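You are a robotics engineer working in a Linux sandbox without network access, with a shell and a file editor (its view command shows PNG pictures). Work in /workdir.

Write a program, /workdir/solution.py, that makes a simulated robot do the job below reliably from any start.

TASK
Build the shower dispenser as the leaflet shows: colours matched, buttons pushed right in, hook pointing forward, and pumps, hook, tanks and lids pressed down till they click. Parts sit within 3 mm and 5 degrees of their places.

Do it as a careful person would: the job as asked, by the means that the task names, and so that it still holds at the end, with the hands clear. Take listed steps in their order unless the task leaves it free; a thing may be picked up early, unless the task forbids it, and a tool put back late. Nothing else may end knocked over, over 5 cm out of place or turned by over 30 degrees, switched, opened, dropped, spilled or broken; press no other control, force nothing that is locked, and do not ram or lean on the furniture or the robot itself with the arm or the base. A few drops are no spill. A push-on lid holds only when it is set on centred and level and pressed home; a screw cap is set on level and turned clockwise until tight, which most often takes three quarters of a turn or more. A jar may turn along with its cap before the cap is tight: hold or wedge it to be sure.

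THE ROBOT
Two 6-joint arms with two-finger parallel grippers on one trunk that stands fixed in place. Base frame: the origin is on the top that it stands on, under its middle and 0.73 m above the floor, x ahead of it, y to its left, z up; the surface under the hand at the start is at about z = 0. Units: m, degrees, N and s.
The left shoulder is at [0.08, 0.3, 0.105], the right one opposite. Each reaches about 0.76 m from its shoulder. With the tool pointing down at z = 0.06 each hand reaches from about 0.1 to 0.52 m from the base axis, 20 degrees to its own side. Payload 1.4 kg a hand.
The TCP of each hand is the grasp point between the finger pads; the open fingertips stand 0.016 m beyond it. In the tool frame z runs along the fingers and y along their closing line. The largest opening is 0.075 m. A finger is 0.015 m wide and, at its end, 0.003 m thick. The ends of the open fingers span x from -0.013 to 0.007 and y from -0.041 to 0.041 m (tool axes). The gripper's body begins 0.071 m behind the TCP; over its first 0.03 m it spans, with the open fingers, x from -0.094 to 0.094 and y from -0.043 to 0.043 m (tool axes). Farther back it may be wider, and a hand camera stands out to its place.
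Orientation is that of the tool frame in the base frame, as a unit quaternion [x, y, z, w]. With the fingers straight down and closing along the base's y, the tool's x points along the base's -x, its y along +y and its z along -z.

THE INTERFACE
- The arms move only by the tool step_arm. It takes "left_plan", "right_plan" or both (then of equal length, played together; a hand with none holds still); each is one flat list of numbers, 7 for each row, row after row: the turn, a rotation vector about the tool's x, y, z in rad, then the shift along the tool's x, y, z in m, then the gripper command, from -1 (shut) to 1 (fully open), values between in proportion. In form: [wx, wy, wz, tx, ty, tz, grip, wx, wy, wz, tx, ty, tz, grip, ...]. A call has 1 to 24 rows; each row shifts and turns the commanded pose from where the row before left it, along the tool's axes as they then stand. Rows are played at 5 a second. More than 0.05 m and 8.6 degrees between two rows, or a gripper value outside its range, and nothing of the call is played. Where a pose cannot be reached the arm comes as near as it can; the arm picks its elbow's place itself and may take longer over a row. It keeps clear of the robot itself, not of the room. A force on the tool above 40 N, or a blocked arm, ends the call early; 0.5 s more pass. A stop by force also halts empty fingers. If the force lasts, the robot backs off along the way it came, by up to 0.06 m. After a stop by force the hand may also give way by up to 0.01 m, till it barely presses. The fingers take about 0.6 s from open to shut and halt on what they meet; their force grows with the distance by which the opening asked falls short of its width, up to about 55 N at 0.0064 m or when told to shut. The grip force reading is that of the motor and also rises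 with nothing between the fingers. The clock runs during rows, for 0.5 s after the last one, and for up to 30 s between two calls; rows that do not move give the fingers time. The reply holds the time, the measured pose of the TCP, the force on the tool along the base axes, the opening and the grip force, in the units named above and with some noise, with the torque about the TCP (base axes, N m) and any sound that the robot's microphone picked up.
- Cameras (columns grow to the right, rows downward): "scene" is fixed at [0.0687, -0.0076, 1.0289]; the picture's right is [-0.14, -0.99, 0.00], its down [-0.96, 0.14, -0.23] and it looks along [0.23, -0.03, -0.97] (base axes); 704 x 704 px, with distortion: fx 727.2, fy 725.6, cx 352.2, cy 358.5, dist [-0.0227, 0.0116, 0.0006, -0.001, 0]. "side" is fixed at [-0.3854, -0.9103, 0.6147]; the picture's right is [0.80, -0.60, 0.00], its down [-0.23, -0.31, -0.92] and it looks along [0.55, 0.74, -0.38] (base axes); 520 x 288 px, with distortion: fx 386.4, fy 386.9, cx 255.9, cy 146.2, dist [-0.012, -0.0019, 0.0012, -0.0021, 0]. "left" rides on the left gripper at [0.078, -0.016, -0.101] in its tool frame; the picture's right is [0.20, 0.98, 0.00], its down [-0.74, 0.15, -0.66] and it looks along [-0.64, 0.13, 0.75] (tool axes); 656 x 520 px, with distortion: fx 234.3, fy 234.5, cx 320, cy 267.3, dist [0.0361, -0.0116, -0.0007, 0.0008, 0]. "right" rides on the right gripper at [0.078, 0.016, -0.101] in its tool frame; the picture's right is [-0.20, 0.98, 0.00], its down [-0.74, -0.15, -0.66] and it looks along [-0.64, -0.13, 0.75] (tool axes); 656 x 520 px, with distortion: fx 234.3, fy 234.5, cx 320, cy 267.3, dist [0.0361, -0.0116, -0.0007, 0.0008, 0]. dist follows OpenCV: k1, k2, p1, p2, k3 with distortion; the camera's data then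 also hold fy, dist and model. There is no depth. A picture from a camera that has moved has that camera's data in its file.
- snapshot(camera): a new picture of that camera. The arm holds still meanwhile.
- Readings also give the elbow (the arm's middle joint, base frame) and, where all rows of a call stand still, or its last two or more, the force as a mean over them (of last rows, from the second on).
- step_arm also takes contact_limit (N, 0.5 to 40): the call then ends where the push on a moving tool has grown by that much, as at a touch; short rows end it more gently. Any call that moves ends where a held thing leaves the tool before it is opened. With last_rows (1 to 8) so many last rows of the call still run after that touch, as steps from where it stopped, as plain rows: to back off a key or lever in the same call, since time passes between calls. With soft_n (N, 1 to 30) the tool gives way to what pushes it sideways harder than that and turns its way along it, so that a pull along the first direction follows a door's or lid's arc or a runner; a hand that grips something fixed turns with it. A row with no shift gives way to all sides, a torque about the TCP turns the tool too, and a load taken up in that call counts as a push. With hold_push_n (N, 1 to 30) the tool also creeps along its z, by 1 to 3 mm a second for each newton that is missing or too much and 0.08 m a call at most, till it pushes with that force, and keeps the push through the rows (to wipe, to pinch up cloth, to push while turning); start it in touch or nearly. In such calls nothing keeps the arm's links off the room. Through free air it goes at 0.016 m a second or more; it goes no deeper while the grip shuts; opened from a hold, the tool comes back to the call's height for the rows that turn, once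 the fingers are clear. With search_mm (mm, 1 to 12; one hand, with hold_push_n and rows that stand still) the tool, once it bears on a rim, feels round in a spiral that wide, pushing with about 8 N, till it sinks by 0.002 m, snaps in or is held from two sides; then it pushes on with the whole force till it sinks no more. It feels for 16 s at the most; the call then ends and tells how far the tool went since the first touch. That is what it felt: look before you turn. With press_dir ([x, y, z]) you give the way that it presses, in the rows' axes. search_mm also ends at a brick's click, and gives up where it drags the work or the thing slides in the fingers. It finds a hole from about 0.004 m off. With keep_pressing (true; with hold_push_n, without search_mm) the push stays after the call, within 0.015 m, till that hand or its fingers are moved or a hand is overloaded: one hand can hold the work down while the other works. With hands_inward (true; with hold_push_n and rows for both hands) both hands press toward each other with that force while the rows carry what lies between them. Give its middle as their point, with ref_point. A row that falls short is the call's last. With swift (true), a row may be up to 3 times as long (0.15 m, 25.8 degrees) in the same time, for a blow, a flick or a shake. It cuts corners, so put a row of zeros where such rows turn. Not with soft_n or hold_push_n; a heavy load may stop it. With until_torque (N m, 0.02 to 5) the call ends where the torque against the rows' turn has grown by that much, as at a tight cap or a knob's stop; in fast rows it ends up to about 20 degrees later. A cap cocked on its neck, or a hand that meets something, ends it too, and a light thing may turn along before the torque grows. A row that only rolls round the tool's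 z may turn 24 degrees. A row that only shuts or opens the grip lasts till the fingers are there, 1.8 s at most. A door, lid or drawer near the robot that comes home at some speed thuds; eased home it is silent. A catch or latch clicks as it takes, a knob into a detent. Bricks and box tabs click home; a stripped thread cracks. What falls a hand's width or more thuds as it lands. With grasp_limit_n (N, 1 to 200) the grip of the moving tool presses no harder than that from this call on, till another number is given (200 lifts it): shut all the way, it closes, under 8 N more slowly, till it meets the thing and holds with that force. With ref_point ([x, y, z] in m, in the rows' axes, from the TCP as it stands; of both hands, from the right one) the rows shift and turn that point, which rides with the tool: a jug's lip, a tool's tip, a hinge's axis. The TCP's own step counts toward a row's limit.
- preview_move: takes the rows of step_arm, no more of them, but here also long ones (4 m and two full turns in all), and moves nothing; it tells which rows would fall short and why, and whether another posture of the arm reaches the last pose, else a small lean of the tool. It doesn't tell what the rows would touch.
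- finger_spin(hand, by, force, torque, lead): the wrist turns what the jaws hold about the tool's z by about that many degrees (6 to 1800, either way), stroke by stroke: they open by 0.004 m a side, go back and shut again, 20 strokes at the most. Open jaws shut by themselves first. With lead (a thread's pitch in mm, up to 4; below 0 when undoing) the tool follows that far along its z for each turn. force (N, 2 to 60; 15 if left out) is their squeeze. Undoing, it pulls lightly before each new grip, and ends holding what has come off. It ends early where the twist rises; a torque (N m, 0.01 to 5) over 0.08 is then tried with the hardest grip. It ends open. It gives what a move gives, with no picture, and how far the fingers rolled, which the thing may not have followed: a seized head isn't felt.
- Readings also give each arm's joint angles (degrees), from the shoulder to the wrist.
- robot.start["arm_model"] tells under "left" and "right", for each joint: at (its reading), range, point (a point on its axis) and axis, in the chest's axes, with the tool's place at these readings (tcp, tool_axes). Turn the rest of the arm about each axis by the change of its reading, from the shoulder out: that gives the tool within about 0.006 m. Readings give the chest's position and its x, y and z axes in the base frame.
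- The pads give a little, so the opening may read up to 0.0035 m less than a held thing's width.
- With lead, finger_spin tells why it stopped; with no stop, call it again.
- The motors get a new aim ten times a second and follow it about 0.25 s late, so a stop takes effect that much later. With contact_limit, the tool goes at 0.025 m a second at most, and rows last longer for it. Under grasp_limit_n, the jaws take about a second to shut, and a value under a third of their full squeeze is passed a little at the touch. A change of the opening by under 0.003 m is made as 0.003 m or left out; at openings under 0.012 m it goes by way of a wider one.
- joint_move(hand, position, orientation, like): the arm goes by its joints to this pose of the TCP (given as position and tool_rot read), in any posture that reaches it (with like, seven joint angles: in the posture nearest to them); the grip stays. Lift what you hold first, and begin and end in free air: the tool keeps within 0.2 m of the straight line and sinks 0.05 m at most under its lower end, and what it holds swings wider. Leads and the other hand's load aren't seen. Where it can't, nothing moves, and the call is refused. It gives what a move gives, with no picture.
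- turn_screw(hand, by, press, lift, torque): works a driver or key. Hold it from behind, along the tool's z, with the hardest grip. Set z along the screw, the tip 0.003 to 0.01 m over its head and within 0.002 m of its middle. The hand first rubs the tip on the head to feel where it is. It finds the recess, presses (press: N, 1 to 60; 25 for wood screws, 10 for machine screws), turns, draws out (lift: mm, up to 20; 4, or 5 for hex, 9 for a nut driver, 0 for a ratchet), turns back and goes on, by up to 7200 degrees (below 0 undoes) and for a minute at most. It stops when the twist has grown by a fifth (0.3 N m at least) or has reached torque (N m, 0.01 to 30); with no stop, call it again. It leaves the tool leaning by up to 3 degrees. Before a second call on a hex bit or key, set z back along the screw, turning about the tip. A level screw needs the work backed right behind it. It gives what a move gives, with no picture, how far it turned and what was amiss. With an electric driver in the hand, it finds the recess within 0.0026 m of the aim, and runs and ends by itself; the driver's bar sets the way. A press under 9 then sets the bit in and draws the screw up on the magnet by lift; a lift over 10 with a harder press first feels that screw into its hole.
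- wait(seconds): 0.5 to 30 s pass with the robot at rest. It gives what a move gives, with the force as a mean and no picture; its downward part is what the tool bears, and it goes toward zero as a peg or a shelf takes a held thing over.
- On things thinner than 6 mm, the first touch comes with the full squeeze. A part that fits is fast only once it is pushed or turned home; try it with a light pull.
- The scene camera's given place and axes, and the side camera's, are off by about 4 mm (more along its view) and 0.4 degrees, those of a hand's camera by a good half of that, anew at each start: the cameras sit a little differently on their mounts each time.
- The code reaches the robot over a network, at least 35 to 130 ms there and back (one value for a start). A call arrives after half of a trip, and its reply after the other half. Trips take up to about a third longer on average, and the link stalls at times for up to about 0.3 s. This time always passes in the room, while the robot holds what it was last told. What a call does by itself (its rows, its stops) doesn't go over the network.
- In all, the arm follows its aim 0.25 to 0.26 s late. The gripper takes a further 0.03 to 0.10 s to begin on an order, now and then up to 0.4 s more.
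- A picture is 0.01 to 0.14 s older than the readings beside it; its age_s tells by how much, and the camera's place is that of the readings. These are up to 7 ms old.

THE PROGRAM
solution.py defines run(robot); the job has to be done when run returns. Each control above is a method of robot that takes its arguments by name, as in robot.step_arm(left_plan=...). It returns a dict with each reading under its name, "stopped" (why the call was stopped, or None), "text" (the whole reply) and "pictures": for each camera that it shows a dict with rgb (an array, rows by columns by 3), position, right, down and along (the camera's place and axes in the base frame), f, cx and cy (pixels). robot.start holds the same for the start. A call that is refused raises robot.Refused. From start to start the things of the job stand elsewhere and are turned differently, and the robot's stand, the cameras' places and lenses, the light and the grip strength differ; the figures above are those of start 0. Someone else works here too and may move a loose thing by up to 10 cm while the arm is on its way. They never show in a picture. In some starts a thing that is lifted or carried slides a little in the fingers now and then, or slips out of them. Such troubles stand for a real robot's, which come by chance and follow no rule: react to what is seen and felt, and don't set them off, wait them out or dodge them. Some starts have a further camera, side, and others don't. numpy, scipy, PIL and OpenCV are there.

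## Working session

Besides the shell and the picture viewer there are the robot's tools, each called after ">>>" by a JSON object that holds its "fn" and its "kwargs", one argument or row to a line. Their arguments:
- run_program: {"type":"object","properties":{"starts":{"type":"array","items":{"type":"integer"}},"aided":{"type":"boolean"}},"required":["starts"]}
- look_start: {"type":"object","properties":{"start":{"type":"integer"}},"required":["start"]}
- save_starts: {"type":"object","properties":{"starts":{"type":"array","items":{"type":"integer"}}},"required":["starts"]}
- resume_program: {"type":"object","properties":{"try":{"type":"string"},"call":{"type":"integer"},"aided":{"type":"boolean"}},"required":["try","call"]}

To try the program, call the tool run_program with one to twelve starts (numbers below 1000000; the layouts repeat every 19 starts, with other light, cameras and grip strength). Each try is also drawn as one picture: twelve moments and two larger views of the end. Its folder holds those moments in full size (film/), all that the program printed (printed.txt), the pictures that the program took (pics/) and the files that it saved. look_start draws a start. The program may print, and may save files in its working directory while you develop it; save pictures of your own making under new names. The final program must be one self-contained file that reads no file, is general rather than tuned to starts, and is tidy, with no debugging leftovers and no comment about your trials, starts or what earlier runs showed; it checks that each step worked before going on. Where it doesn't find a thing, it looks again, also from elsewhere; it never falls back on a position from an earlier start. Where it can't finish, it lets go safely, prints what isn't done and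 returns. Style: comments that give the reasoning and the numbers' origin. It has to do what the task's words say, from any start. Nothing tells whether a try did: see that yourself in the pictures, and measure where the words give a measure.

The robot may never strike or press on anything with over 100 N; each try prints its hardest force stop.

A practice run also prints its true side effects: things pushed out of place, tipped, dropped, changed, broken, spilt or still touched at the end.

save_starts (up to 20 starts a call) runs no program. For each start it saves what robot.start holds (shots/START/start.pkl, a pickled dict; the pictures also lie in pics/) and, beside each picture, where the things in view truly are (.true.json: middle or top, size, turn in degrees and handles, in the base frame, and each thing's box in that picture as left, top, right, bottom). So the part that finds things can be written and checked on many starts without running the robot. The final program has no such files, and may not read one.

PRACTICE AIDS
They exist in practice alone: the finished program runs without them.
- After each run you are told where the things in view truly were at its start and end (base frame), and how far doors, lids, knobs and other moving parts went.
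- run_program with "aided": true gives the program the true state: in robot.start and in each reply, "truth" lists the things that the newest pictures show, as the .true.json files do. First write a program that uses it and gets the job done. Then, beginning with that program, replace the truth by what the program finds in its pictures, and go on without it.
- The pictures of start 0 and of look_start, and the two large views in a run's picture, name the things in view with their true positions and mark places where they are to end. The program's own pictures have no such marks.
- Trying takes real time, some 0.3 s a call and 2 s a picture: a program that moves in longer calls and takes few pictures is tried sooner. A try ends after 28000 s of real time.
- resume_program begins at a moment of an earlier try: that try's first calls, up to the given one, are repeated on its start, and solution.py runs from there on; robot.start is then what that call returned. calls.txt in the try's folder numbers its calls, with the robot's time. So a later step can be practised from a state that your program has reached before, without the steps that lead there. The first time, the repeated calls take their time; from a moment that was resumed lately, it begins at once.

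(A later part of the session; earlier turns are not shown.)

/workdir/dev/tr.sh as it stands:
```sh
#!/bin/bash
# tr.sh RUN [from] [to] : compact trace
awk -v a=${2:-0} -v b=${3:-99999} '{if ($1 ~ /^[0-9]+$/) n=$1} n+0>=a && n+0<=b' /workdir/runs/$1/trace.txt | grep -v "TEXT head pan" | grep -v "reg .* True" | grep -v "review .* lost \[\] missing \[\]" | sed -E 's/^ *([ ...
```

>>> {"fn": "run_program", "kwargs": {
  "starts": [65,66,67,68,70,71,72,73,74,75,80,58],
  "aided": true
}}

```text
start 65: the program ran to its end; ended at 1349 s after 626 calls; force stops 0; side effects: none; picture: runs/022_start65/film.png
truly, at the start (base frame, m): blue push button middle [0.241, -0.373, 0.023], turned -62.0 degrees; pink push button middle [0.251, 0.079, 0.023], turned 75.0 degrees; green push button middle [0.237, 0.185, 0.023], turned -90.0 degrees; pump unit middle [0.55, 0.166, 0.012], turned 18.0 degrees; blue shampoo tank middle [0.341, -0.27, 0.039], turned -41.0 degrees; blue tank lid middle [0.312, 0.252, 0.021], turned -91.0 degrees; pump unit middle [0.453, 0.226, 0.024], turned 145.0 degrees; pink conditioner tank middle [0.387, 0.177, 0.039], turned -179.0 degrees; pink tank lid middle [0.383, -0.446, 0.017], turned 10.0 degrees; pump unit middle [0.432, -0.21, 0.024], turned 143.0 degrees; green body wash tank middle [0.406, 0.059, 0.039], turned -82.0 degrees; green tank lid middle [0.322, -0.35, 0.021], turned -90.0 degrees; flannel hook middle [0.215, -0.238, 0.02], turned -96.0 degrees; small yellow t-shirt middle [0.407, 0.429, 0.028], its own corners (two of the hem, then the upper outer ends) [[0.344, 0.447, 0.002], [0.373, 0.36, 0.002], [0.403, 0.333, 0.001], [0.363, 0.511, 0.001]], the middle of its top edge [0.507, 0.408, 0.002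], 20% lying open; dispenser body middle [0.318, -0.088, 0.057], turned -90.0 degrees; brown work board middle [0.322, -0.075, 0.01], turned -90.0 degrees
truly, at the end (base frame, m): blue push button middle [0.281, -0.011, 0.037], turned -90.0 degrees; pink push button middle [0.281, -0.075, 0.037], turned 90.0 degrees; green push button middle [0.281, -0.138, 0.037], turned -90.0 degrees; pump unit middle [0.326, -0.011, 0.055], turned -154.0 degrees; blue shampoo tank middle [0.326, -0.011, 0.11], turned 90.0 degrees; blue tank lid middle [0.326, -0.011, 0.16], turned -90.0 degrees; pump unit middle [0.326, -0.075, 0.055], turned -175.0 degrees; pink conditioner tank middle [0.326, -0.075, 0.11], turned -180.0 degrees; pink tank lid middle [0.326, -0.075, 0.16], turned -180.0 degrees; pump unit middle [0.326, -0.139, 0.055], turned 128.0 degrees; green body wash tank middle [0.326, -0.139, 0.11], turned -91.0 degrees; green tank lid middle [0.326, -0.139, 0.16], turned -91.0 degrees; flannel hook middle [0.31, -0.185, 0.062], turned -90.0 degrees
Setback: the green tank is not where it was.
The dispenser is built.

start 66: the program ran to its end; ended at 1603 s after 695 calls; force stops 0; side effects: none; picture: runs/022_start66/film.png
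truly, at the start (base frame, m): blue push button middle [0.173, -0.226, 0.023], turned 159.0 degrees; pink push button middle [0.221, 0.253, 0.023], turned 29.0 degrees; green push button middle [0.172, 0.327, 0.023], turned 121.0 degrees; pump unit middle [0.34, 0.186, 0.024], turned -88.0 degrees; blue shampoo tank middle [0.381, -0.113, 0.039], turned 2.0 degrees; blue tank lid middle [0.272, 0.38, 0.021], turned -90.0 degrees; pump unit middle [0.436, 0.32, 0.012], turned -43.0 degrees; pink conditioner tank middle [0.362, 0.355, 0.06], turned -90.0 degrees; pink tank lid middle [0.37, -0.281, 0.021], turned -18.0 degrees; pump unit middle [0.307, -0.115, 0.024], turned 52.0 degrees; green body wash tank middle [0.288, 0.308, 0.039], turned 173.0 degrees; green tank lid middle [0.265, -0.255, 0.021], turned -5.0 degrees; flannel hook middle [0.19, -0.091, 0.02], turned -38.0 degrees; dispenser leaflet middle [0.545, 0.074, 0.133], turned -89.0 degrees; brown work board middle [0.272, 0.075, 0.01], turned -90.0 degrees; dispenser body middle [0.268, 0.062, 0.057], turned -90.0 degrees
truly, at the end (base frame, m): blue push button middle [0.23, 0.139, 0.037], turned 90.0 degrees; pink push button middle [0.23, 0.075, 0.037], turned -90.0 degrees; green push button middle [0.23, 0.011, 0.037], turned -90.0 degrees; pump unit middle [0.275, 0.075, 0.055], turned -172.0 degrees; blue shampoo tank middle [0.275, 0.139, 0.11], turned 90.0 degrees; blue tank lid middle [0.275, 0.139, 0.16], turned 91.0 degrees; pump unit middle [0.275, 0.011, 0.055], turned 170.0 degrees; pink conditioner tank middle [0.275, 0.075, 0.11], turned 179.0 degrees; pink tank lid middle [0.275, 0.075, 0.16], turned 0.0 degrees; pump unit middle [0.275, 0.139, 0.055], turned -134.0 degrees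; green body wash tank middle [0.275, 0.011, 0.11], turned -90.0 degrees; green tank lid middle [0.275, 0.011, 0.16], turned -90.0 degrees; flannel hook middle [0.26, -0.035, 0.062], turned -90.0 degrees; small yellow t-shirt middle [0.357, 0.579, 0.028], its own corners (two of the hem, then the upper outer ends) [[0.294, 0.597, 0.002], [0.323, 0.51, 0.002], [0.353, 0.483, 0.001], [0.313, 0.661, 0.001]], the middle of its top edge [0.457, 0.558, 0.002], 20% lying open
The dispenser is built.

start 67: the program ran to its end; ended at 1362 s after 604 calls; force stops 0; side effects: none; picture: runs/022_start67/film.png
truly, at the start (base frame, m): blue push button middle [0.198, -0.425, 0.023], turned 169.0 degrees; pink push button middle [0.237, 0.105, 0.023], turned -90.0 degrees; green push button middle [0.224, 0.166, 0.023], turned -161.0 degrees; pump unit middle [0.293, 0.158, 0.024], turned 110.0 degrees; blue shampoo tank middle [0.431, -0.262, 0.039], turned -57.0 degrees; blue tank lid middle [0.322, 0.23, 0.021], turned -90.0 degrees; pump unit middle [0.424, -0.125, 0.024], turned 118.0 degrees; pink conditioner tank middle [0.426, 0.151, 0.039], turned 2.0 degrees; pink tank lid middle [0.445, -0.407, 0.021], turned 92.0 degrees; pump unit middle [0.353, -0.338, 0.024], turned -155.0 degrees; green body wash tank middle [0.413, 0.069, 0.039], turned 64.0 degrees; green tank lid middle [0.316, -0.439, 0.02], turned -115.0 degrees; flannel hook middle [0.256, -0.341, 0.02], turned -102.0 degrees; small yellow t-shirt middle [0.407, 0.429, 0.028], its own corners (two of the hem, then the upper outer ends) [[0.344, 0.447, 0.002], [0.373, 0.36, 0.002], [0.403, 0.333, 0.001], [0.363, 0.511, 0.001]], the middle of its top edge [0.507, 0.408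, 0.002], 20% lying open; dispenser body middle [0.318, -0.088, 0.057], turned -90.0 degrees; brown work board middle [0.322, -0.075, 0.01], turned -90.0 degrees
truly, at the end (base frame, m): blue push button middle [0.28, -0.011, 0.037], turned -90.0 degrees; pink push button middle [0.28, -0.075, 0.037], turned -90.0 degrees; green push button middle [0.28, -0.138, 0.037], turned 90.0 degrees; pump unit middle [0.325, -0.011, 0.055], turned 152.0 degrees; blue shampoo tank middle [0.325, -0.011, 0.11], turned 90.0 degrees; blue tank lid middle [0.325, -0.011, 0.16], turned -180.0 degrees; pump unit middle [0.325, -0.075, 0.055], turned 156.0 degrees; pink conditioner tank middle [0.325, -0.075, 0.11], turned -179.0 degrees; pink tank lid middle [0.325, -0.075, 0.16], turned -90.0 degrees; pump unit middle [0.325, -0.139, 0.055], turned 129.0 degrees; green body wash tank middle [0.325, -0.139, 0.11], turned 89.0 degrees; green tank lid middle [0.325, -0.139, 0.16], turned 89.0 degrees; flannel hook middle [0.31, -0.185, 0.062], turned -90.0 degrees
The dispenser is built.

start 68: the program ran to its end; ended at 1748 s after 784 calls; force stops 3, the hardest at 42 N; side effects: none; picture: runs/022_start68/film.png
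truly, at the start (base frame, m): blue push button middle [0.164, -0.175, 0.023], turned -57.0 degrees; pink push button middle [0.157, 0.204, 0.023], turned 168.0 degrees; green push button middle [0.146, 0.36, 0.023], turned 170.0 degrees; pump unit middle [0.332, 0.011, 0.024], turned -76.0 degrees; blue shampoo tank middle [0.332, -0.11, 0.039], turned 9.0 degrees; blue tank lid middle [0.272, 0.38, 0.021], turned -90.0 degrees; pump unit middle [0.452, 0.314, 0.012], turned 19.0 degrees; pink conditioner tank middle [0.357, 0.322, 0.039], turned 141.0 degrees; pink tank lid middle [0.332, -0.279, 0.021], turned -6.0 degrees; pump unit middle [0.478, -0.211, 0.012], turned 54.0 degrees; green body wash tank middle [0.366, 0.216, 0.039], turned -96.0 degrees; green tank lid middle [0.272, -0.2, 0.021], turned -90.0 degrees; flannel hook middle [0.184, -0.115, 0.036], turned -90.0 degrees; dispenser leaflet middle [0.542, 0.061, 0.133], turned -92.0 degrees; dispenser body middle [0.268, 0.062, 0.057], turned -90.0 degrees; brown work board middle [0.272, 0.075, 0.01], turned -90.0 degrees
truly, at the end (base frame, m): blue push button middle [0.23, 0.14, 0.037], turned 90.0 degrees; pink push button middle [0.23, 0.076, 0.037], turned 90.0 degrees; green push button middle [0.23, 0.012, 0.037], turned -90.0 degrees; pump unit middle [0.275, 0.076, 0.055], turned 36.0 degrees; blue shampoo tank middle [0.275, 0.14, 0.11], turned 90.0 degrees; blue tank lid middle [0.275, 0.14, 0.16], turned 90.0 degrees; pump unit middle [0.275, 0.14, 0.055], turned -170.0 degrees; pink conditioner tank middle [0.275, 0.076, 0.11], turned 180.0 degrees; pink tank lid middle [0.275, 0.076, 0.16], turned -1.0 degrees; pump unit middle [0.275, 0.012, 0.055], turned -174.0 degrees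; green body wash tank middle [0.275, 0.012, 0.11], turned -89.0 degrees; green tank lid middle [0.275, 0.012, 0.16], turned -180.0 degrees; flannel hook middle [0.26, -0.035, 0.062], turned -90.0 degrees; small yellow t-shirt middle [0.357, 0.579, 0.028], its own corners (two of the hem, then the upper outer ends) [[0.294, 0.597, 0.002], [0.323, 0.51, 0.002], [0.353, 0.483, 0.001], [0.313, 0.661, 0.001]], the middle of its top edge [0.457, 0.558, 0.002], 20% lying open
Setback: the right arm is held up.
Setback: the right arm was stopped (stopped in row 5 (right hand): the force on the tool passed its limit at 42 N (the readings are from after the stop); the commanded pose is now the measured one).
The hook is down, but no click was heard.
Setback: the left arm was stopped (stopped in row 4 (left hand): the force on the tool passed its limit at 40 N (the readings are from after the stop); the commanded pose is now the measured one).
The pink tank is down, but no click was heard.
Setback: the left arm was stopped (stopped in row 4 (left hand): the force on the tool passed its limit at 40 N (the readings are from after the stop); the commanded pose is now the measured one).
The green tank is down, but no click was heard.
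The dispenser is built.

start 70: the program ran to its end; ended at 1792 s after 843 calls; force stops 0; side effects: none; picture: runs/022_start70/film.png
truly, at the start (base frame, m): blue push button middle [0.248, -0.262, 0.023], turned -100.0 degrees; pink push button middle [0.26, 0.244, 0.023], turned 77.0 degrees; green push button middle [0.2, 0.3, 0.023], turned -159.0 degrees; pump unit middle [0.54, 0.398, 0.012], turned 32.0 degrees; blue shampoo tank middle [0.4, -0.204, 0.039], turned -72.0 degrees; blue tank lid middle [0.303, 0.334, 0.021], turned -19.0 degrees; pump unit middle [0.412, 0.251, 0.024], turned 176.0 degrees; pink conditioner tank middle [0.412, 0.305, 0.06], turned -90.0 degrees; pink tank lid middle [0.419, -0.32, 0.021], turned -93.0 degrees; pump unit middle [0.434, -0.114, 0.024], turned 144.0 degrees; green body wash tank middle [0.406, 0.178, 0.039], turned 157.0 degrees; green tank lid middle [0.326, -0.321, 0.021], turned 63.0 degrees; flannel hook middle [0.234, -0.165, 0.036], turned -90.0 degrees; small yellow t-shirt middle [0.407, 0.529, 0.028], its own corners (two of the hem, then the upper outer ends) [[0.344, 0.547, 0.002], [0.373, 0.46, 0.002], [0.403, 0.433, 0.001], [0.363, 0.611, 0.001]], the middle of its top edge [0.507, 0.508, 0.002], 20% lying open; brown work board middle [0.322, 0.025, 0.01], turned -90.0 degrees; dispenser body middle [0.317, 0.012, 0.057], turned -90.0 degrees
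truly, at the end (base frame, m): blue push button middle [0.28, 0.089, 0.037], turned 90.0 degrees; pink push button middle [0.28, 0.025, 0.037], turned 90.0 degrees; green push button middle [0.28, -0.039, 0.037], turned 90.0 degrees; pump unit middle [0.325, 0.025, 0.055], turned 81.0 degrees; blue shampoo tank middle [0.325, 0.089, 0.11], turned 89.0 degrees; blue tank lid middle [0.325, 0.089, 0.16], turned -180.0 degrees; pump unit middle [0.325, 0.089, 0.055], turned -153.0 degrees; pink conditioner tank middle [0.325, 0.025, 0.11], turned -90.0 degrees; pink tank lid middle [0.325, 0.025, 0.16], turned 179.0 degrees; pump unit middle [0.325, -0.039, 0.055], turned -171.0 degrees; green body wash tank middle [0.325, -0.039, 0.11], turned -90.0 degrees; green tank lid middle [0.325, -0.039, 0.16], turned 0.0 degrees; flannel hook middle [0.31, -0.085, 0.062], turned -90.0 degrees
Setback: the green button has shifted in the fingers.
Setback: the blue lid does not go into its seat.
Setback: the right arm is held up.
The dispenser is built.

start 71: the program ran to its end; ended at 1466 s after 658 calls; force stops 0; side effects: none; picture: runs/022_start71/film.png
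truly, at the start (base frame, m): blue push button middle [0.175, -0.229, 0.023], turned 20.0 degrees; pink push button middle [0.221, 0.249, 0.023], turned -119.0 degrees; green push button middle [0.156, 0.361, 0.023], turned 118.0 degrees; pump unit middle [0.407, -0.008, 0.024], turned 140.0 degrees; blue shampoo tank middle [0.305, -0.093, 0.039], turned 4.0 degrees; blue tank lid middle [0.272, 0.38, 0.021], turned -90.0 degrees; pump unit middle [0.342, 0.116, 0.024], turned 150.0 degrees; pink conditioner tank middle [0.392, 0.397, 0.039], turned -14.0 degrees; pink tank lid middle [0.378, -0.29, 0.02], turned -57.0 degrees; pump unit middle [0.095, 0.038, 0.012], turned 166.0 degrees; green body wash tank middle [0.39, 0.242, 0.039], turned -1.0 degrees; green tank lid middle [0.278, -0.233, 0.021], turned 83.0 degrees; flannel hook middle [0.178, -0.09, 0.02], turned 141.0 degrees; dispenser leaflet middle [0.542, 0.075, 0.133], turned -90.0 degrees; brown work board middle [0.272, 0.075, 0.01], turned -90.0 degrees; dispenser body middle [0.268, 0.062, 0.057], turned -90.0 degrees
truly, at the end (base frame, m): blue push button middle [0.23, 0.139, 0.037], turned 90.0 degrees; pink push button middle [0.23, 0.074, 0.037], turned 90.0 degrees; green push button middle [0.23, 0.011, 0.037], turned -90.0 degrees; pump unit middle [0.275, 0.011, 0.055], turned -174.0 degrees; blue shampoo tank middle [0.275, 0.139, 0.11], turned 90.0 degrees; blue tank lid middle [0.275, 0.139, 0.16], turned 90.0 degrees; pump unit middle [0.275, 0.139, 0.055], turned -156.0 degrees; pink conditioner tank middle [0.275, 0.075, 0.11], turned -179.0 degrees; pink tank lid middle [0.275, 0.075, 0.16], turned 90.0 degrees; pump unit middle [0.275, 0.075, 0.055], turned 46.0 degrees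; green body wash tank middle [0.275, 0.011, 0.11], turned -90.0 degrees; green tank lid middle [0.275, 0.011, 0.16], turned 0.0 degrees; flannel hook middle [0.26, -0.036, 0.062], turned -90.0 degrees; small yellow t-shirt middle [0.357, 0.579, 0.028], its own corners (two of the hem, then the upper outer ends) [[0.294, 0.597, 0.002], [0.323, 0.51, 0.002], [0.353, 0.483, 0.001], [0.313, 0.661, 0.001]], the middle of its top edge [0.457, 0.558, 0.002], 20% lying open
The dispenser is built.

start 72: the program ran to its end; ended at 1319 s after 601 calls; force stops 0; side effects: none; picture: runs/022_start72/film.png
truly, at the start (base frame, m): blue push button middle [0.238, -0.326, 0.023], turned -46.0 degrees; pink push button middle [0.22, 0.22, 0.023], turned 1.0 degrees; green push button middle [0.224, 0.291, 0.023], turned 43.0 degrees; pump unit middle [0.32, 0.176, 0.024], turned 90.0 degrees; blue shampoo tank middle [0.441, -0.185, 0.039], turned 2.0 degrees; blue tank lid middle [0.328, 0.32, 0.021], turned 56.0 degrees; pump unit middle [0.501, 0.327, 0.012], turned -63.0 degrees; pink conditioner tank middle [0.412, 0.305, 0.06], turned -90.0 degrees; pink tank lid middle [0.424, -0.342, 0.019], turned -115.0 degrees; pump unit middle [0.37, -0.136, 0.024], turned -102.0 degrees; green body wash tank middle [0.401, 0.194, 0.039], turned -174.0 degrees; green tank lid middle [0.319, -0.32, 0.021], turned -82.0 degrees; flannel hook middle [0.296, -0.216, 0.02], turned 178.0 degrees; small yellow t-shirt middle [0.407, 0.529, 0.028], its own corners (two of the hem, then the upper outer ends) [[0.344, 0.547, 0.002], [0.373, 0.46, 0.002], [0.403, 0.433, 0.001], [0.363, 0.611, 0.001]], the middle of its top edge [0.507, 0.508, 0.002], 20%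 lying open; brown work board middle [0.322, 0.025, 0.01], turned -90.0 degrees; dispenser body middle [0.317, 0.012, 0.057], turned -90.0 degrees
truly, at the end (base frame, m): blue push button middle [0.28, 0.088, 0.037], turned -90.0 degrees; pink push button middle [0.28, 0.025, 0.037], turned -90.0 degrees; green push button middle [0.28, -0.039, 0.037], turned -90.0 degrees; pump unit middle [0.326, -0.039, 0.055], turned -153.0 degrees; blue shampoo tank middle [0.325, 0.089, 0.11], turned 89.0 degrees; blue tank lid middle [0.325, 0.089, 0.16], turned -90.0 degrees; pump unit middle [0.325, 0.089, 0.055], turned -173.0 degrees; pink conditioner tank middle [0.326, 0.025, 0.11], turned 180.0 degrees; pink tank lid middle [0.326, 0.025, 0.16], turned 0.0 degrees; pump unit middle [0.326, 0.025, 0.055], turned 159.0 degrees; green body wash tank middle [0.326, -0.039, 0.11], turned -90.0 degrees; green tank lid middle [0.326, -0.039, 0.16], turned 90.0 degrees; flannel hook middle [0.31, -0.085, 0.062], turned -90.0 degrees
The dispenser is built.

start 73: the program ran to its end; ended at 1373 s after 632 calls; force stops 0; side effects: none; picture: runs/022_start73/film.png
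truly, at the start (base frame, m): blue push button middle [0.187, -0.495, 0.023], turned 79.0 degrees; pink push button middle [0.251, -0.036, 0.023], turned -161.0 degrees; green push button middle [0.237, 0.085, 0.023], turned -90.0 degrees; pump unit middle [0.404, -0.242, 0.024], turned 64.0 degrees; blue shampoo tank middle [0.45, -0.429, 0.039], turned 1.0 degrees; blue tank lid middle [0.295, 0.146, 0.021], turned 174.0 degrees; pump unit middle [0.409, -0.176, 0.024], turned 106.0 degrees; pink conditioner tank middle [0.356, 0.051, 0.039], turned -73.0 degrees; pink tank lid middle [0.436, -0.503, 0.021], turned -81.0 degrees; pump unit middle [0.324, -0.509, 0.024], turned 154.0 degrees; green body wash tank middle [0.445, -0.057, 0.04], turned -157.0 degrees; green tank lid middle [0.322, -0.45, 0.021], turned -90.0 degrees; flannel hook middle [0.256, -0.385, 0.02], turned -147.0 degrees; small yellow t-shirt middle [0.407, 0.329, 0.028], its own corners (two of the hem, then the upper outer ends) [[0.344, 0.347, 0.002], [0.373, 0.26, 0.002], [0.403, 0.233, 0.001], [0.363, 0.411, 0.001]], the middle of its top edge [0.507, 0.308, 0.002], 20% lying open; dispenser body middle [0.318, -0.188, 0.057], turned -90.0 degrees; brown work board middle [0.322, -0.175, 0.01], turned -90.0 degrees
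truly, at the end (base frame, m): blue push button middle [0.28, -0.111, 0.037], turned 90.0 degrees; pink push button middle [0.28, -0.175, 0.037], turned -90.0 degrees; green push button middle [0.28, -0.239, 0.037], turned -90.0 degrees; blue shampoo tank middle [0.325, -0.111, 0.11], turned 90.0 degrees; blue tank lid middle [0.325, -0.111, 0.16], turned -90.0 degrees; pink conditioner tank middle [0.325, -0.175, 0.11], turned -90.0 degrees; pink tank lid middle [0.325, -0.175, 0.16], turned -91.0 degrees; pump unit middle [0.325, -0.111, 0.055], turned 151.0 degrees; green body wash tank middle [0.325, -0.239, 0.11], turned 91.0 degrees; green tank lid middle [0.325, -0.239, 0.16], turned -88.0 degrees; flannel hook middle [0.309, -0.285, 0.062], turned -90.0 degrees
The dispenser is built.

start 74: the program ran to its end; ended at 1456 s after 666 calls; force stops 0; side effects: none; picture: runs/022_start74/film.png
truly, at the start (base frame, m): blue push button middle [0.226, -0.283, 0.023], turned -72.0 degrees; pink push button middle [0.237, 0.205, 0.023], turned -90.0 degrees; green push button middle [0.204, 0.301, 0.023], turned 19.0 degrees; pump unit middle [0.432, 0.121, 0.024], turned -31.0 degrees; blue shampoo tank middle [0.377, -0.165, 0.039], turned 81.0 degrees; blue tank lid middle [0.356, 0.353, 0.021], turned 18.0 degrees; pump unit middle [0.293, 0.193, 0.024], turned 159.0 degrees; pink conditioner tank middle [0.441, 0.307, 0.039], turned 19.0 degrees; pink tank lid middle [0.431, -0.303, 0.021], turned -150.0 degrees; pump unit middle [0.452, -0.141, 0.024], turned -14.0 degrees; green body wash tank middle [0.441, 0.191, 0.039], turned -12.0 degrees; green tank lid middle [0.342, -0.275, 0.021], turned -147.0 degrees; flannel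 hook middle [0.234, -0.165, 0.036], turned -90.0 degrees; small yellow t-shirt middle [0.407, 0.529, 0.028], its own corners (two of the hem, then the upper outer ends) [[0.344, 0.547, 0.002], [0.373, 0.46, 0.002], [0.403, 0.433, 0.001], [0.363, 0.611, 0.001]], the middle of its top edge [0.507, 0.508, 0.002], 20% lying open; brown work board middle [0.322, 0.025, 0.01], turned -90.0 degrees; dispenser body middle [0.318, 0.012, 0.057], turned -90.0 degrees
truly, at the end (base frame, m): blue push button middle [0.28, 0.089, 0.037], turned 90.0 degrees; pink push button middle [0.28, 0.026, 0.037], turned -90.0 degrees; green push button middle [0.28, -0.039, 0.037], turned -90.0 degrees; pump unit middle [0.325, 0.025, 0.055], turned 176.0 degrees; blue shampoo tank middle [0.325, 0.089, 0.11], turned 90.0 degrees; blue tank lid middle [0.325, 0.089, 0.16], turned -180.0 degrees; pump unit middle [0.325, -0.039, 0.055], turned -166.0 degrees; pink conditioner tank middle [0.325, 0.025, 0.11], turned 0.0 degrees; pink tank lid middle [0.325, 0.025, 0.16], turned -89.0 degrees; pump unit middle [0.325, 0.089, 0.055], turned -140.0 degrees; green body wash tank middle [0.325, -0.039, 0.11], turned -90.0 degrees; green tank lid middle [0.325, -0.039, 0.16], turned -90.0 degrees; flannel hook middle [0.31, -0.085, 0.062], turned -90.0 degrees
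The dispenser is built.

start 75: the program ran to its end; ended at 2670 s after 1267 calls; force stops 0; side effects: none; picture: runs/022_start75/film.png
truly, at the start (base frame, m): blue push button middle [0.147, -0.228, 0.023], turned 138.0 degrees; pink push button middle [0.206, 0.229, 0.023], turned 164.0 degrees; green push button middle [0.15, 0.329, 0.023], turned -23.0 degrees; pump unit middle [0.434, 0.247, 0.012], turned 0.0 degrees; blue shampoo tank middle [0.355, -0.114, 0.039], turned 136.0 degrees; blue tank lid middle [0.272, 0.38, 0.021], turned -90.0 degrees; pump unit middle [0.34, 0.149, 0.024], turned -162.0 degrees; pink conditioner tank middle [0.355, 0.318, 0.039], turned -22.0 degrees; pink tank lid middle [0.393, -0.239, 0.021], turned 128.0 degrees; pump unit middle [0.427, -0.171, 0.017], turned -26.0 degrees; green body wash tank middle [0.323, 0.224, 0.039], turned -36.0 degrees; green tank lid middle [0.263, -0.272, 0.021], turned -92.0 degrees; flannel hook middle [0.228, -0.125, 0.02], turned -122.0 degrees; dispenser leaflet middle [0.542, 0.075, 0.133], turned -90.0 degrees; dispenser body middle [0.268, 0.062, 0.057], turned -90.0 degrees; brown work board middle [0.272, 0.075, 0.01], turned -90.0 degrees
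truly, at the end (base frame, m): blue push button middle [0.231, 0.147, 0.044], turned -90.0 degrees; pink push button middle [0.231, 0.083, 0.042], turned 90.0 degrees; green push button middle [0.231, 0.019, 0.039], turned 90.0 degrees; pump unit middle [0.276, 0.083, 0.06], turned -85.0 degrees; blue shampoo tank middle [0.276, 0.145, 0.117], turned 90.0 degrees; blue tank lid middle [0.276, 0.143, 0.167], turned 91.0 degrees; pump unit middle [0.276, 0.147, 0.062], turned -174.0 degrees; pink conditioner tank middle [0.276, 0.081, 0.114], turned 179.0 degrees; pink tank lid middle [0.276, 0.079, 0.165], turned 180.0 degrees; pump unit middle [0.276, 0.019, 0.057], turned 161.0 degrees; green body wash tank middle [0.276, 0.017, 0.112], turned 180.0 degrees; green tank lid middle [0.276, 0.015, 0.162], turned -90.0 degrees; flannel hook middle [0.26, -0.028, 0.062], turned -90.0 degrees; small yellow t-shirt middle [0.357, 0.579, 0.028], its own corners (two of the hem, then the upper outer ends) [[0.294, 0.597, 0.002], [0.323, 0.51, 0.002], [0.353, 0.483, 0.001], [0.313, 0.661, 0.001]], the middle of its top edge [0.457, 0.558, 0.002], 20% lying open
Setback: the left arm is held up.
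Setback: the left arm is held up.
Setback: the left arm is held up.
Setback: the left arm is held up.
Setback: the left arm is held up.
Setback: the right arm is held up.
Setback: the left arm is held up.
Setback: the pink lid does not go into its seat.
Setback: the right arm is held up.
Setback: the green lid has shifted in the fingers.
Setback: the green lid has shifted in the fingers.
Setback: the pink button is not in its seat.
The dispenser is built.

start 80: the program ran to its end; ended at 1393 s after 654 calls; force stops 13, the hardest at 43 N; side effects: none; picture: runs/022_start80/film.png
truly, at the start (base frame, m): blue push button middle [0.237, -0.235, 0.023], turned -90.0 degrees; pink push button middle [0.237, 0.148, 0.023], turned 145.0 degrees; green push button middle [0.223, 0.231, 0.023], turned 12.0 degrees; pump unit middle [0.343, 0.172, 0.024], turned -130.0 degrees; blue shampoo tank middle [0.412, -0.175, 0.06], turned -90.0 degrees; blue tank lid middle [0.322, 0.33, 0.021], turned -90.0 degrees; pump unit middle [0.472, 0.328, 0.018], turned 26.0 degrees; pink conditioner tank middle [0.406, 0.328, 0.039], turned -82.0 degrees; pink tank lid middle [0.439, -0.302, 0.021], turned -179.0 degrees; pump unit middle [0.462, -0.115, 0.024], turned -93.0 degrees; green body wash tank middle [0.446, 0.207, 0.039], turned 9.0 degrees; green tank lid middle [0.33, -0.272, 0.021], turned -78.0 degrees; flannel hook middle [0.267, -0.168, 0.02], turned -72.0 degrees; small yellow t-shirt middle [0.407, 0.529, 0.028], its own corners (two of the hem, then the upper outer ends) [[0.344, 0.547, 0.002], [0.373, 0.46, 0.002], [0.403, 0.433, 0.001], [0.363, 0.611, 0.001]], the middle of its top edge [0.507, 0.508, 0.002], 20% lying open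; brown work board middle [0.322, 0.025, 0.01], turned -90.0 degrees; dispenser body middle [0.318, 0.012, 0.057], turned -90.0 degrees
truly, at the end (base frame, m): blue push button middle [0.281, 0.088, 0.037], turned -90.0 degrees; pink push button middle [0.281, 0.024, 0.037], turned 90.0 degrees; green push button middle [0.281, -0.04, 0.037], turned -90.0 degrees; pump unit middle [0.326, 0.025, 0.055], turned 174.0 degrees; blue shampoo tank middle [0.356, -0.181, 0.06], turned -88.0 degrees; blue tank lid middle [0.322, 0.33, 0.021], turned -90.0 degrees; pump unit middle [0.326, 0.089, 0.055], turned -150.0 degrees; pink conditioner tank middle [0.406, 0.328, 0.039], turned -83.0 degrees; pink tank lid middle [0.439, -0.302, 0.021], turned -179.0 degrees; pump unit middle [0.326, -0.039, 0.055], turned -119.0 degrees; green body wash tank middle [0.446, 0.207, 0.039], turned 9.0 degrees; green tank lid middle [0.33, -0.272, 0.021], turned -78.0 degrees; flannel hook middle [0.342, -0.087, 0.062], turned -97.0 degrees
 was stopped (stopped in row 2 (right hand): the force on the tool passed its limit at 40 N (the readings are from after the stop); the commanded pose is now the measured one).
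Setback: the right arm was stopped (stopped in row 2 (right hand): the force on the tool passed its limit at 41 N (the readings are from after the stop); the commanded pose is now the measured one).
Setback: the right arm was stopped (stopped in row 3 (right hand): the force on the tool passed its limit at 40 N (the readings are from after the stop); the commanded pose is now the measured one).
Setback: the right arm was stopped (stopped in row 5 (right hand): the force on the tool passed its limit at 40 N (the readings are from after the stop); the commanded pose is now the measured one).
Setback: the right arm was stopped (stopped in row 3 (right hand): the force on the tool passed its limit at 42 N (the readings are from after the stop); the commanded pose is now the measured one).
Setback: the right arm was stopped (stopped in row 2 (right hand): the force on the tool passed its limit at 40 N (the readings are from after the stop); the commanded pose is now the measured one).
Setback: the right arm was stopped (stopped in row 2 (right hand): the force on the tool passed its limit at 41 N (the readings are from after the stop); the commanded pose is now the measured one).
Setback: the right arm was stopped (stopped in row 3 (right hand): the force on the tool passed its limit at 42 N (the readings are from after the stop); the commanded pose is now the measured one).
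Setback: the right arm was stopped (stopped in row 3 (right hand): the force on the tool passed its limit at 40 N (the readings are from after the stop); the commanded pose is now the measured one).
Setback: the right arm was stopped (stopped in row 2 (right hand): the force on the tool passed its limit at 40 N (the readings are from after the stop); the commanded pose is now the measured one).
Setback: the right arm was stopped (stopped in row 4 (right hand): the force on the tool passed its limit at 43 N (the readings are from after the stop); the commanded pose is now the measured one).
Setback: the right arm was stopped (stopped in row 3 (right hand): the force on the tool passed its limit at 40 N (the readings are from after the stop); the commanded pose is now the measured one).
failed <run_path>.Trouble: the hook does not go home
Not done: hook, blue tank, pink tank, green tank, blue lid, pink lid, green lid.

start 58: the program ran to its end; ended at 880 s after 348 calls; force stops 0; side effects: none; picture: runs/022_start58/film.png
truly, at the start (base frame, m): blue push button middle [0.226, -0.324, 0.023], turned -95.0 degrees; pink push button middle [0.218, 0.113, 0.023], turned -90.0 degrees; green push button middle [0.252, 0.262, 0.023], turned -32.0 degrees; pump unit middle [0.415, -0.134, 0.024], turned -130.0 degrees; blue shampoo tank middle [0.42, -0.199, 0.039], turned -2.0 degrees; blue tank lid middle [0.322, 0.28, 0.021], turned -90.0 degrees; pump unit middle [0.406, -0.08, 0.024], turned -160.0 degrees; pink conditioner tank middle [0.455, 0.279, 0.039], turned -35.0 degrees; pink tank lid middle [0.352, -0.407, 0.016], turned -162.0 degrees; pump unit middle [0.488, -0.26, 0.012], turned 54.0 degrees; green body wash tank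 middle [0.393, 0.173, 0.039], turned 174.0 degrees; green tank lid middle [0.308, -0.319, 0.021], turned 180.0 degrees; flannel hook middle [0.277, -0.196, 0.02], turned -80.0 degrees; small yellow t-shirt middle [0.407, 0.479, 0.028], its own corners (two of the hem, then the upper outer ends) [[0.344, 0.497, 0.002], [0.373, 0.41, 0.002], [0.403, 0.383, 0.001], [0.363, 0.561, 0.001]], the middle of its top edge [0.507, 0.458, 0.002], 20% lying open; dispenser body middle [0.318, -0.038, 0.057], turned -90.0 degrees; brown work board middle [0.322, -0.025, 0.01], turned -90.0 degrees
truly, at the end (base frame, m): blue push button middle [0.226, -0.324, 0.023], turned -95.0 degrees; pink push button middle [0.219, 0.115, 0.023], turned -90.0 degrees; green push button middle [0.252, 0.262, 0.023], turned -32.0 degrees; pump unit middle [0.377, -0.083, 0.024], turned -166.0 degrees; blue shampoo tank middle [0.267, 0.166, 0.039], turned 22.0 degrees; blue tank lid middle [0.322, 0.28, 0.021], turned -90.0 degrees; pump unit middle [0.325, 0.039, 0.055], turned -147.0 degrees; pink conditioner tank middle [0.455, 0.279, 0.039], turned -35.0 degrees; pink tank lid middle [0.352, -0.408, 0.015], turned -163.0 degrees; pump unit middle [0.325, -0.025, 0.055], turned 47.0 degrees; green body wash tank middle [0.393, 0.173, 0.039], turned 172.0 degrees; green tank lid middle [0.308, -0.319, 0.021], turned 180.0 degrees; flannel hook middle [0.318, -0.227, 0.02], turned -24.0 degrees
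Setback: there is no way to take the pump.
Setback: the right arm is held up.
failed <run_path>.Trouble: the pump does not go home
Not done: pump, blue button, pink button, green button, hook, blue tank, pink tank, green tank, blue lid, pink lid, green lid.
```

```bash
cd /workdir/dev; for s in 58 65 68 75 80; do echo $s $(head -1 ../runs/022_start$s/trace.txt) $(tail -1 ../runs/022_start$s/trace.txt); done; python3 stats.py ../runs/022_start{65,66,67,68,70,71,72,73,74} | cut -c1-900
```

```text
58 0 0.0 START 04:49:38 348 880.1 END real 1513 cpu 90
65 0 0.0 START 04:50:16 626 1349.3 END real 2601 cpu 71
68 0 0.0 START 04:50:23 784 1747.7 END real 3032 cpu 82
75 0 0.0 START 04:48:51 1267 2669.7 END real 5308 cpu 167
80 0 0.0 START 04:49:39 654 1392.9 END real 2828 cpu 83
022_start65 {'stage': 4, 'seat': 13, 'regF': 3, 'reg': 115, 'peck': 2, 'search': 4} snaps 31 18 18 25 31 18 25 18 25 25
    221 peck | 412 review True lost ['green tank']  | 412 T:the green tank is not where it was | 589 peck
022_start66 {'stage': 10, 'seat': 13, 'regF': 0, 'reg': 126, 'peck': 0, 'search': 6} snaps 25 25 31 31 25 25 25 18 18 25
    150 unblock pump -> pink tank | 169 unblock pump -> pump | 228 review True lost ['pink tank']  | 340 unblock green button -> green tank | 357 unblock green button -> green button | 391 unblock hook -> hook | 424 the right forearm leant on something, up to 7 N | 425 the right forearm leant on something, up to 5 N
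022_start67 {'stage': 6, 'seat': 13, 'regF': 1, 'reg': 112, 'peck': 1, 'search': 1} snaps 18 18 25 25 25 18 25 18 25 18
    239 peck
022_start68 {'stage': 7, 'seat': 14, 'regF': 0, 'reg': 138, 'peck': 2, 'search': 7} snaps 25 18 25 25 25 31 25 - 18 18 18
    182 review True lost ['hook']  | 367 measure err[ 0  0 12] | 508 T:the right arm is held up | 575 peck | 581 heard: pop | 626 measure err[ 0 -1 12] | 633 stopped in row 5 (right hand): the force on the tool passed its l | 636 T:the right arm was stopped (stopped in row 5 (right h | 654 stopped in row 4 (left hand): the force on the tool passed its li | 658 T:the left arm was stopped (stopped in row 4 (left han | 672 stopped in row 4 (left hand): the force on the tool passed its li | 676 T:the left arm was stopped (stopped in row 4 (left han | 717 peck
022_start70 {'stage': 11, 'seat': 16, 'regF': 0, 'reg': 159, 'peck': 12, 'search': 2} snaps 25 18 25 31 18 25 25 18 18 25
    153 unblock pump -> pink tank | 229 hand 0.71/32 [  0 -16   0   3   1  -6] | 229 true err[-3  1  6] | 233 T:the green button has shifted in the fingers | 234 hand 0.90/30 [ 0 14  0 -1  0  5] | 604 peck | 611 peck | 622 peck | 632 peck | 640 peck | 650 peck | 660 peck | 668 peck | 677 peck | 681 T:the blue lid does not go into its seat | 731 hand 0.72/52 [  0 -11  -1   0   0  -2] | 733 hand 0.74/51 [0 8 0 1 0 3] | 736 T:the right arm is held up | 765 peck | 774 peck | 818 peck
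022_start71 {'stage': 7, 'seat': 13, 'regF': 1, 'reg': 128, 'peck': 3, 'search': 5} snaps 25 25 31 25 18 18 25 18 25 18
    56 review False lost ['green button']  | 89 review False lost ['green button']  | 139 review False lost ['green button']  | 188 review False lost ['green button']  | 225 review False lost ['green button']  | 280 review False lost ['green button']  | 313 unblock hook -> hook | 366 peck | 376 peck | 387 peck
022_start72 {'stage': 6, 'seat': 13, 'regF': 0, 'reg': 111, 'peck': 0, 'search': 1} snaps 18 25 18 31 18 25 18 25 25 25
    359 hand 0.64/137 [ 0  0  0  9  0 16]
022_start73 {'stage': 7, 'seat': 13, 'regF': 0, 'reg': 126, 'peck': 3, 'search': 5} snaps 18 18 25 18 31 31 31 18 25 18
    239 unblock green button -> green button | 286 unblock hook -> hook | 323 peck | 335 measure err[ 0  0 12] | 569 peck | 577 peck
022_start74 {'stage': 7, 'seat': 13, 'regF': 0, 'reg': 120, 'peck': 2, 'search': 1} snaps 25 25 18 25 18 25 25 25 25 25
    197 peck | 332 peck
```

```bash
cd /workdir/dev; bash tr.sh 022_start58 0 700 | grep -E "ADVANCE|pick|unblock|place|TROUBLE|HOME|review|look_at" | awk '{k=$0; sub(/^[0-9]+ /,"",k)} k!=p {print} {p=k}' | cut -c1-170 | head -90
```

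```text
36 review False lost [] missing ['pink tank']
36 look_at [65 -0 25]
39 review True lost [] missing ['pink tank']
39 look_at [65 -150 25]
44 review True lost [] missing ['pink tank']
44 look_at [-80 0 25]
49 review True lost [] missing ['pink tank']
49 look_at [65 150 25]
51 review True lost [] missing ['pink tank']
51 look_at [65 300 25]
53 review True lost [] missing ['pink tank']
53 look_at [-80 -300 25]
55 look_at [65 -300 25]
58 review True lost [] missing ['pink tank']
58 look_at [-80 -150 25]
60 look_at [-80 300 25]
60 look_at [-80 150 25]
63 review True lost [] missing ['pink tank']
63 ADVANCE ['pump', 'pump', 'pump']
66 review False lost [] missing ['pink tank']
66 pick pump [89 -42 24] up[-1 -0 0] cost 4.4 right lean 0 w24 true [88 -42 24] tilt 90 yaw -160.0, est-true [0.7 -0.5 -0.2]
66 pick pump [98 -96 24] up[-1 0 0] cost 6.1 right lean 10 w24 true [97 -96 24] tilt 90 yaw -130.0, est-true [0.6 -0.3 -0.2]
66 pick pump [171 -223 12] up[-1 -0 0] cost 4.1 right lean 10 w24 true [170 -222 12] tilt 90 yaw 54.0, est-true [1.1 -0.6 -0.2]
69 review True lost [] missing ['pink tank']
69 pick pump [170 -222 12] up[-1 -0.09 0.02] cost 3.7 right lean 10 w24 true [170 -222 12] tilt 90 yaw 54.0, est-true [0.5 -0.4 0.1]
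75 place stage [-100 -0 24] up[-1 0 0] lean 1
82 pick pump [-100 -0 24] up[-1 0 0] cost 1.8 left lean 50 w24 true [-100 2 24] tilt 90 yaw -120.0, est-true [0 -2 0]
87 review True lost [] missing ['pink tank']
87 pick pump [-99 0 24] up[-1 -0 0] cost 1.2 left lean 50 w24 true [-100 2 24] tilt 90 yaw -120.0, est-true [1.3 -1.5 0.3]
93 place SEAT10 [8 13 75] up[0 0 1] lean 39
106 ADVANCE ['pump', 'pump', 'pump']
117 HOME pump true [7 13 55] tilt 0 yaw 47.0, est-true [0.5 0 0]
117 ADVANCE ['pump', 'pump']
120 review False lost [] missing ['pink tank']
120 pick pump [89 -42 24] up[-1 -0 0] cost 4.4 right lean 0 w24 true [88 -42 24] tilt 90 yaw -160.0, est-true [0.7 -0.5 -0.2]
120 pick pump [98 -96 24] up[-1 0 0] cost 6.0 right lean 10 w24 true [97 -96 24] tilt 90 yaw -130.0, est-true [0.6 -0.3 -0.2]
120 pick pump [89 -42 24] up[-1 -0 0] cost 4.4 right lean 0 w24 true [88 -42 24] tilt 90 yaw -160.0, est-true [0.7 -0.5 -0.2]
123 review True lost [] missing ['pink tank']
123 pick pump [89 -42 24] up[-1 -0 0] cost 3.8 right lean 0 w24 true [88 -42 24] tilt 90 yaw -160.0, est-true [1 -0.4 -0.1]
128 place stage [-100 -0 24] up[-1 0 0] lean 0
135 pick pump [-100 -0 24] up[-1 0 0] cost 1.9 left lean 50 w24 true [-101 1 24] tilt 90 yaw 60.0, est-true [1 -1 0]
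140 review True lost [] missing ['pink tank']
140 pick pump [-100 -0 24] up[-1 -0 0] cost 1.2 left lean 50 w24 true [-101 1 24] tilt 90 yaw 60.0, est-true [0.9 -1.1 0.3]
146 place SEAT10 [8 77 75] up[0 0 1] lean 39
159 ADVANCE ['pump', 'pump']
169 HOME pump true [7 77 55] tilt 0 yaw -147.0, est-true [0.5 0 0]
169 ADVANCE ['pump']
172 review False lost [] missing ['pink tank']
172 pick pump [98 -96 24] up[-1 -0 0] cost 4.7 right lean 5 w46 true [97 -96 24] tilt 90 yaw -130.0, est-true [0.7 -0.1 -0.1]
175 review True lost [] missing ['pink tank']
175 pick pump [61 -45 24] up[-1 0 0] cost inf left lean 90 w24 true [59 -45 24] tilt 90 yaw -166.0, est-true [1.5 -0.1 -0.2]
175 TROUBLE there is no way to take the pump 
175 ADVANCE ['pump']
178 review False lost [] missing ['pink tank']
178 pick pump [61 -45 24] up[-1 0 0] cost inf left lean 90 w24 true [59 -45 24] tilt 90 yaw -166.0, est-true [1.5 -0.1 -0.2]
178 pick hook [-44 -142 20] up[-0.01 -1 0] cost 2.5 right lean 0 w44 true [-41 -158 20] tilt 90 yaw -80.0, est-true [-1.7 3.6 0.1]
178 pick pump [61 -45 24] up[-1 0 0] cost inf left lean 90 w24 true [59 -45 24] tilt 90 yaw -166.0, est-true [1.5 -0.1 -0.2]
178 pick blue tank [103 -162 38] up[-1 -0.02 0] cost 0.7 right lean 20 w54 true [102 -161 39] tilt 90 yaw -2.0, est-true [1.1 -0.7 -0.9]
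178 unblock pump -> hook
178 pick hook [-44 -142 20] up[-0.01 -1 0] cost 2.5 right lean 0 w44 true [-41 -158 20] tilt 90 yaw -80.0, est-true [-1.7 3.6 0.1]
181 review True lost [] missing ['pink tank']
181 pick hook [-42 -145 20] up[-0 -1 0] cost 1.5 right lean 0 w44 true [-41 -158 20] tilt 90 yaw -80.0, est-true [1 0.3 0.1]
187 place stage [10 -200 20] up[0 -1 0] lean 1
193 ADVANCE ['pump']
196 review False lost [] missing ['pink tank']
196 pick pump [61 -45 24] up[-1 0 0] cost inf left lean 90 w24 true [59 -45 24] tilt 90 yaw -166.0, est-true [1.5 -0.1 -0.2]
196 look_at [61 -45 24]
196 ADVANCE ['pump']
197 review False lost [] missing ['pink tank']
197 pick pump [61 -45 24] up[-1 0 0] cost inf left lean 90 w24 true [59 -45 24] tilt 90 yaw -166.0, est-true [1.5 -0.1 -0.2]
197 pick hook [10 -200 20] up[0 -1 0] cost 1.1 right lean 20 w24 true [6 -212 20] tilt 90 yaw -35.0, est-true [2.5 -0.5 0]
197 pick pump [61 -45 24] up[-1 0 0] cost inf left lean 90 w24 true [59 -45 24] tilt 90 yaw -166.0, est-true [1.5 -0.1 -0.2]
197 pick blue tank [103 -161 39] up[-1 0 -0] cost 0.7 right lean 30 w54 true [102 -161 39] tilt 90 yaw -2.0, est-true [1.3 -0.4 -0.3]
197 unblock pump -> blue tank
197 pick blue tank [103 -161 39] up[-1 0 -0] cost 0.7 right lean 30 w54 true [102 -161 39] tilt 90 yaw -2.0, est-true [1.3 -0.4 -0.3]
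200 review True lost [] missing ['pink tank']
200 pick blue tank [104 -161 38] up[-1 0 0.01] cost 0.2 right lean 30 w54 true [102 -161 39] tilt 90 yaw -2.0, est-true [2.1 0.5 -0.8]
205 place stage [-50 200 39] up[-1 0 0] lean 31
213 TROUBLE the right arm is held up 
214 review True lost [] missing ['pink tank']
214 place stage [-100 -0 39] up[-1 0 0] lean 31
220 ADVANCE ['pump']
223 review False lost [] missing ['pink tank']
223 pick pump [61 -45 24] up[-1 0 0] cost inf left lean 90 w24 true [59 -45 24] tilt 90 yaw -166.0, est-true [1.5 -0.1 -0.2]
223 look_at [61 -45 24]
223 ADVANCE ['pump']
224 review False lost [] missing ['pink tank']
224 pick pump [61 -45 24] up[-1 0 0] cost inf left lean 90 w24 true [59 -45 24] tilt 90 yaw -166.0, est-true [1.5 -0.1 -0.2]
224 pick hook [10 -200 20] up[0 -1 0] cost 0.9 right lean 0 w24 true [6 -212 20] tilt 90 yaw -105.0, est-true [2.5 -0.5 0]
224 pick pump [61 -45 24] up[-1 0 0] cost inf left lean 90 w24 true [59 -45 24] tilt 90 yaw -166.0, est-true [1.5 -0.1 -0.2]
```

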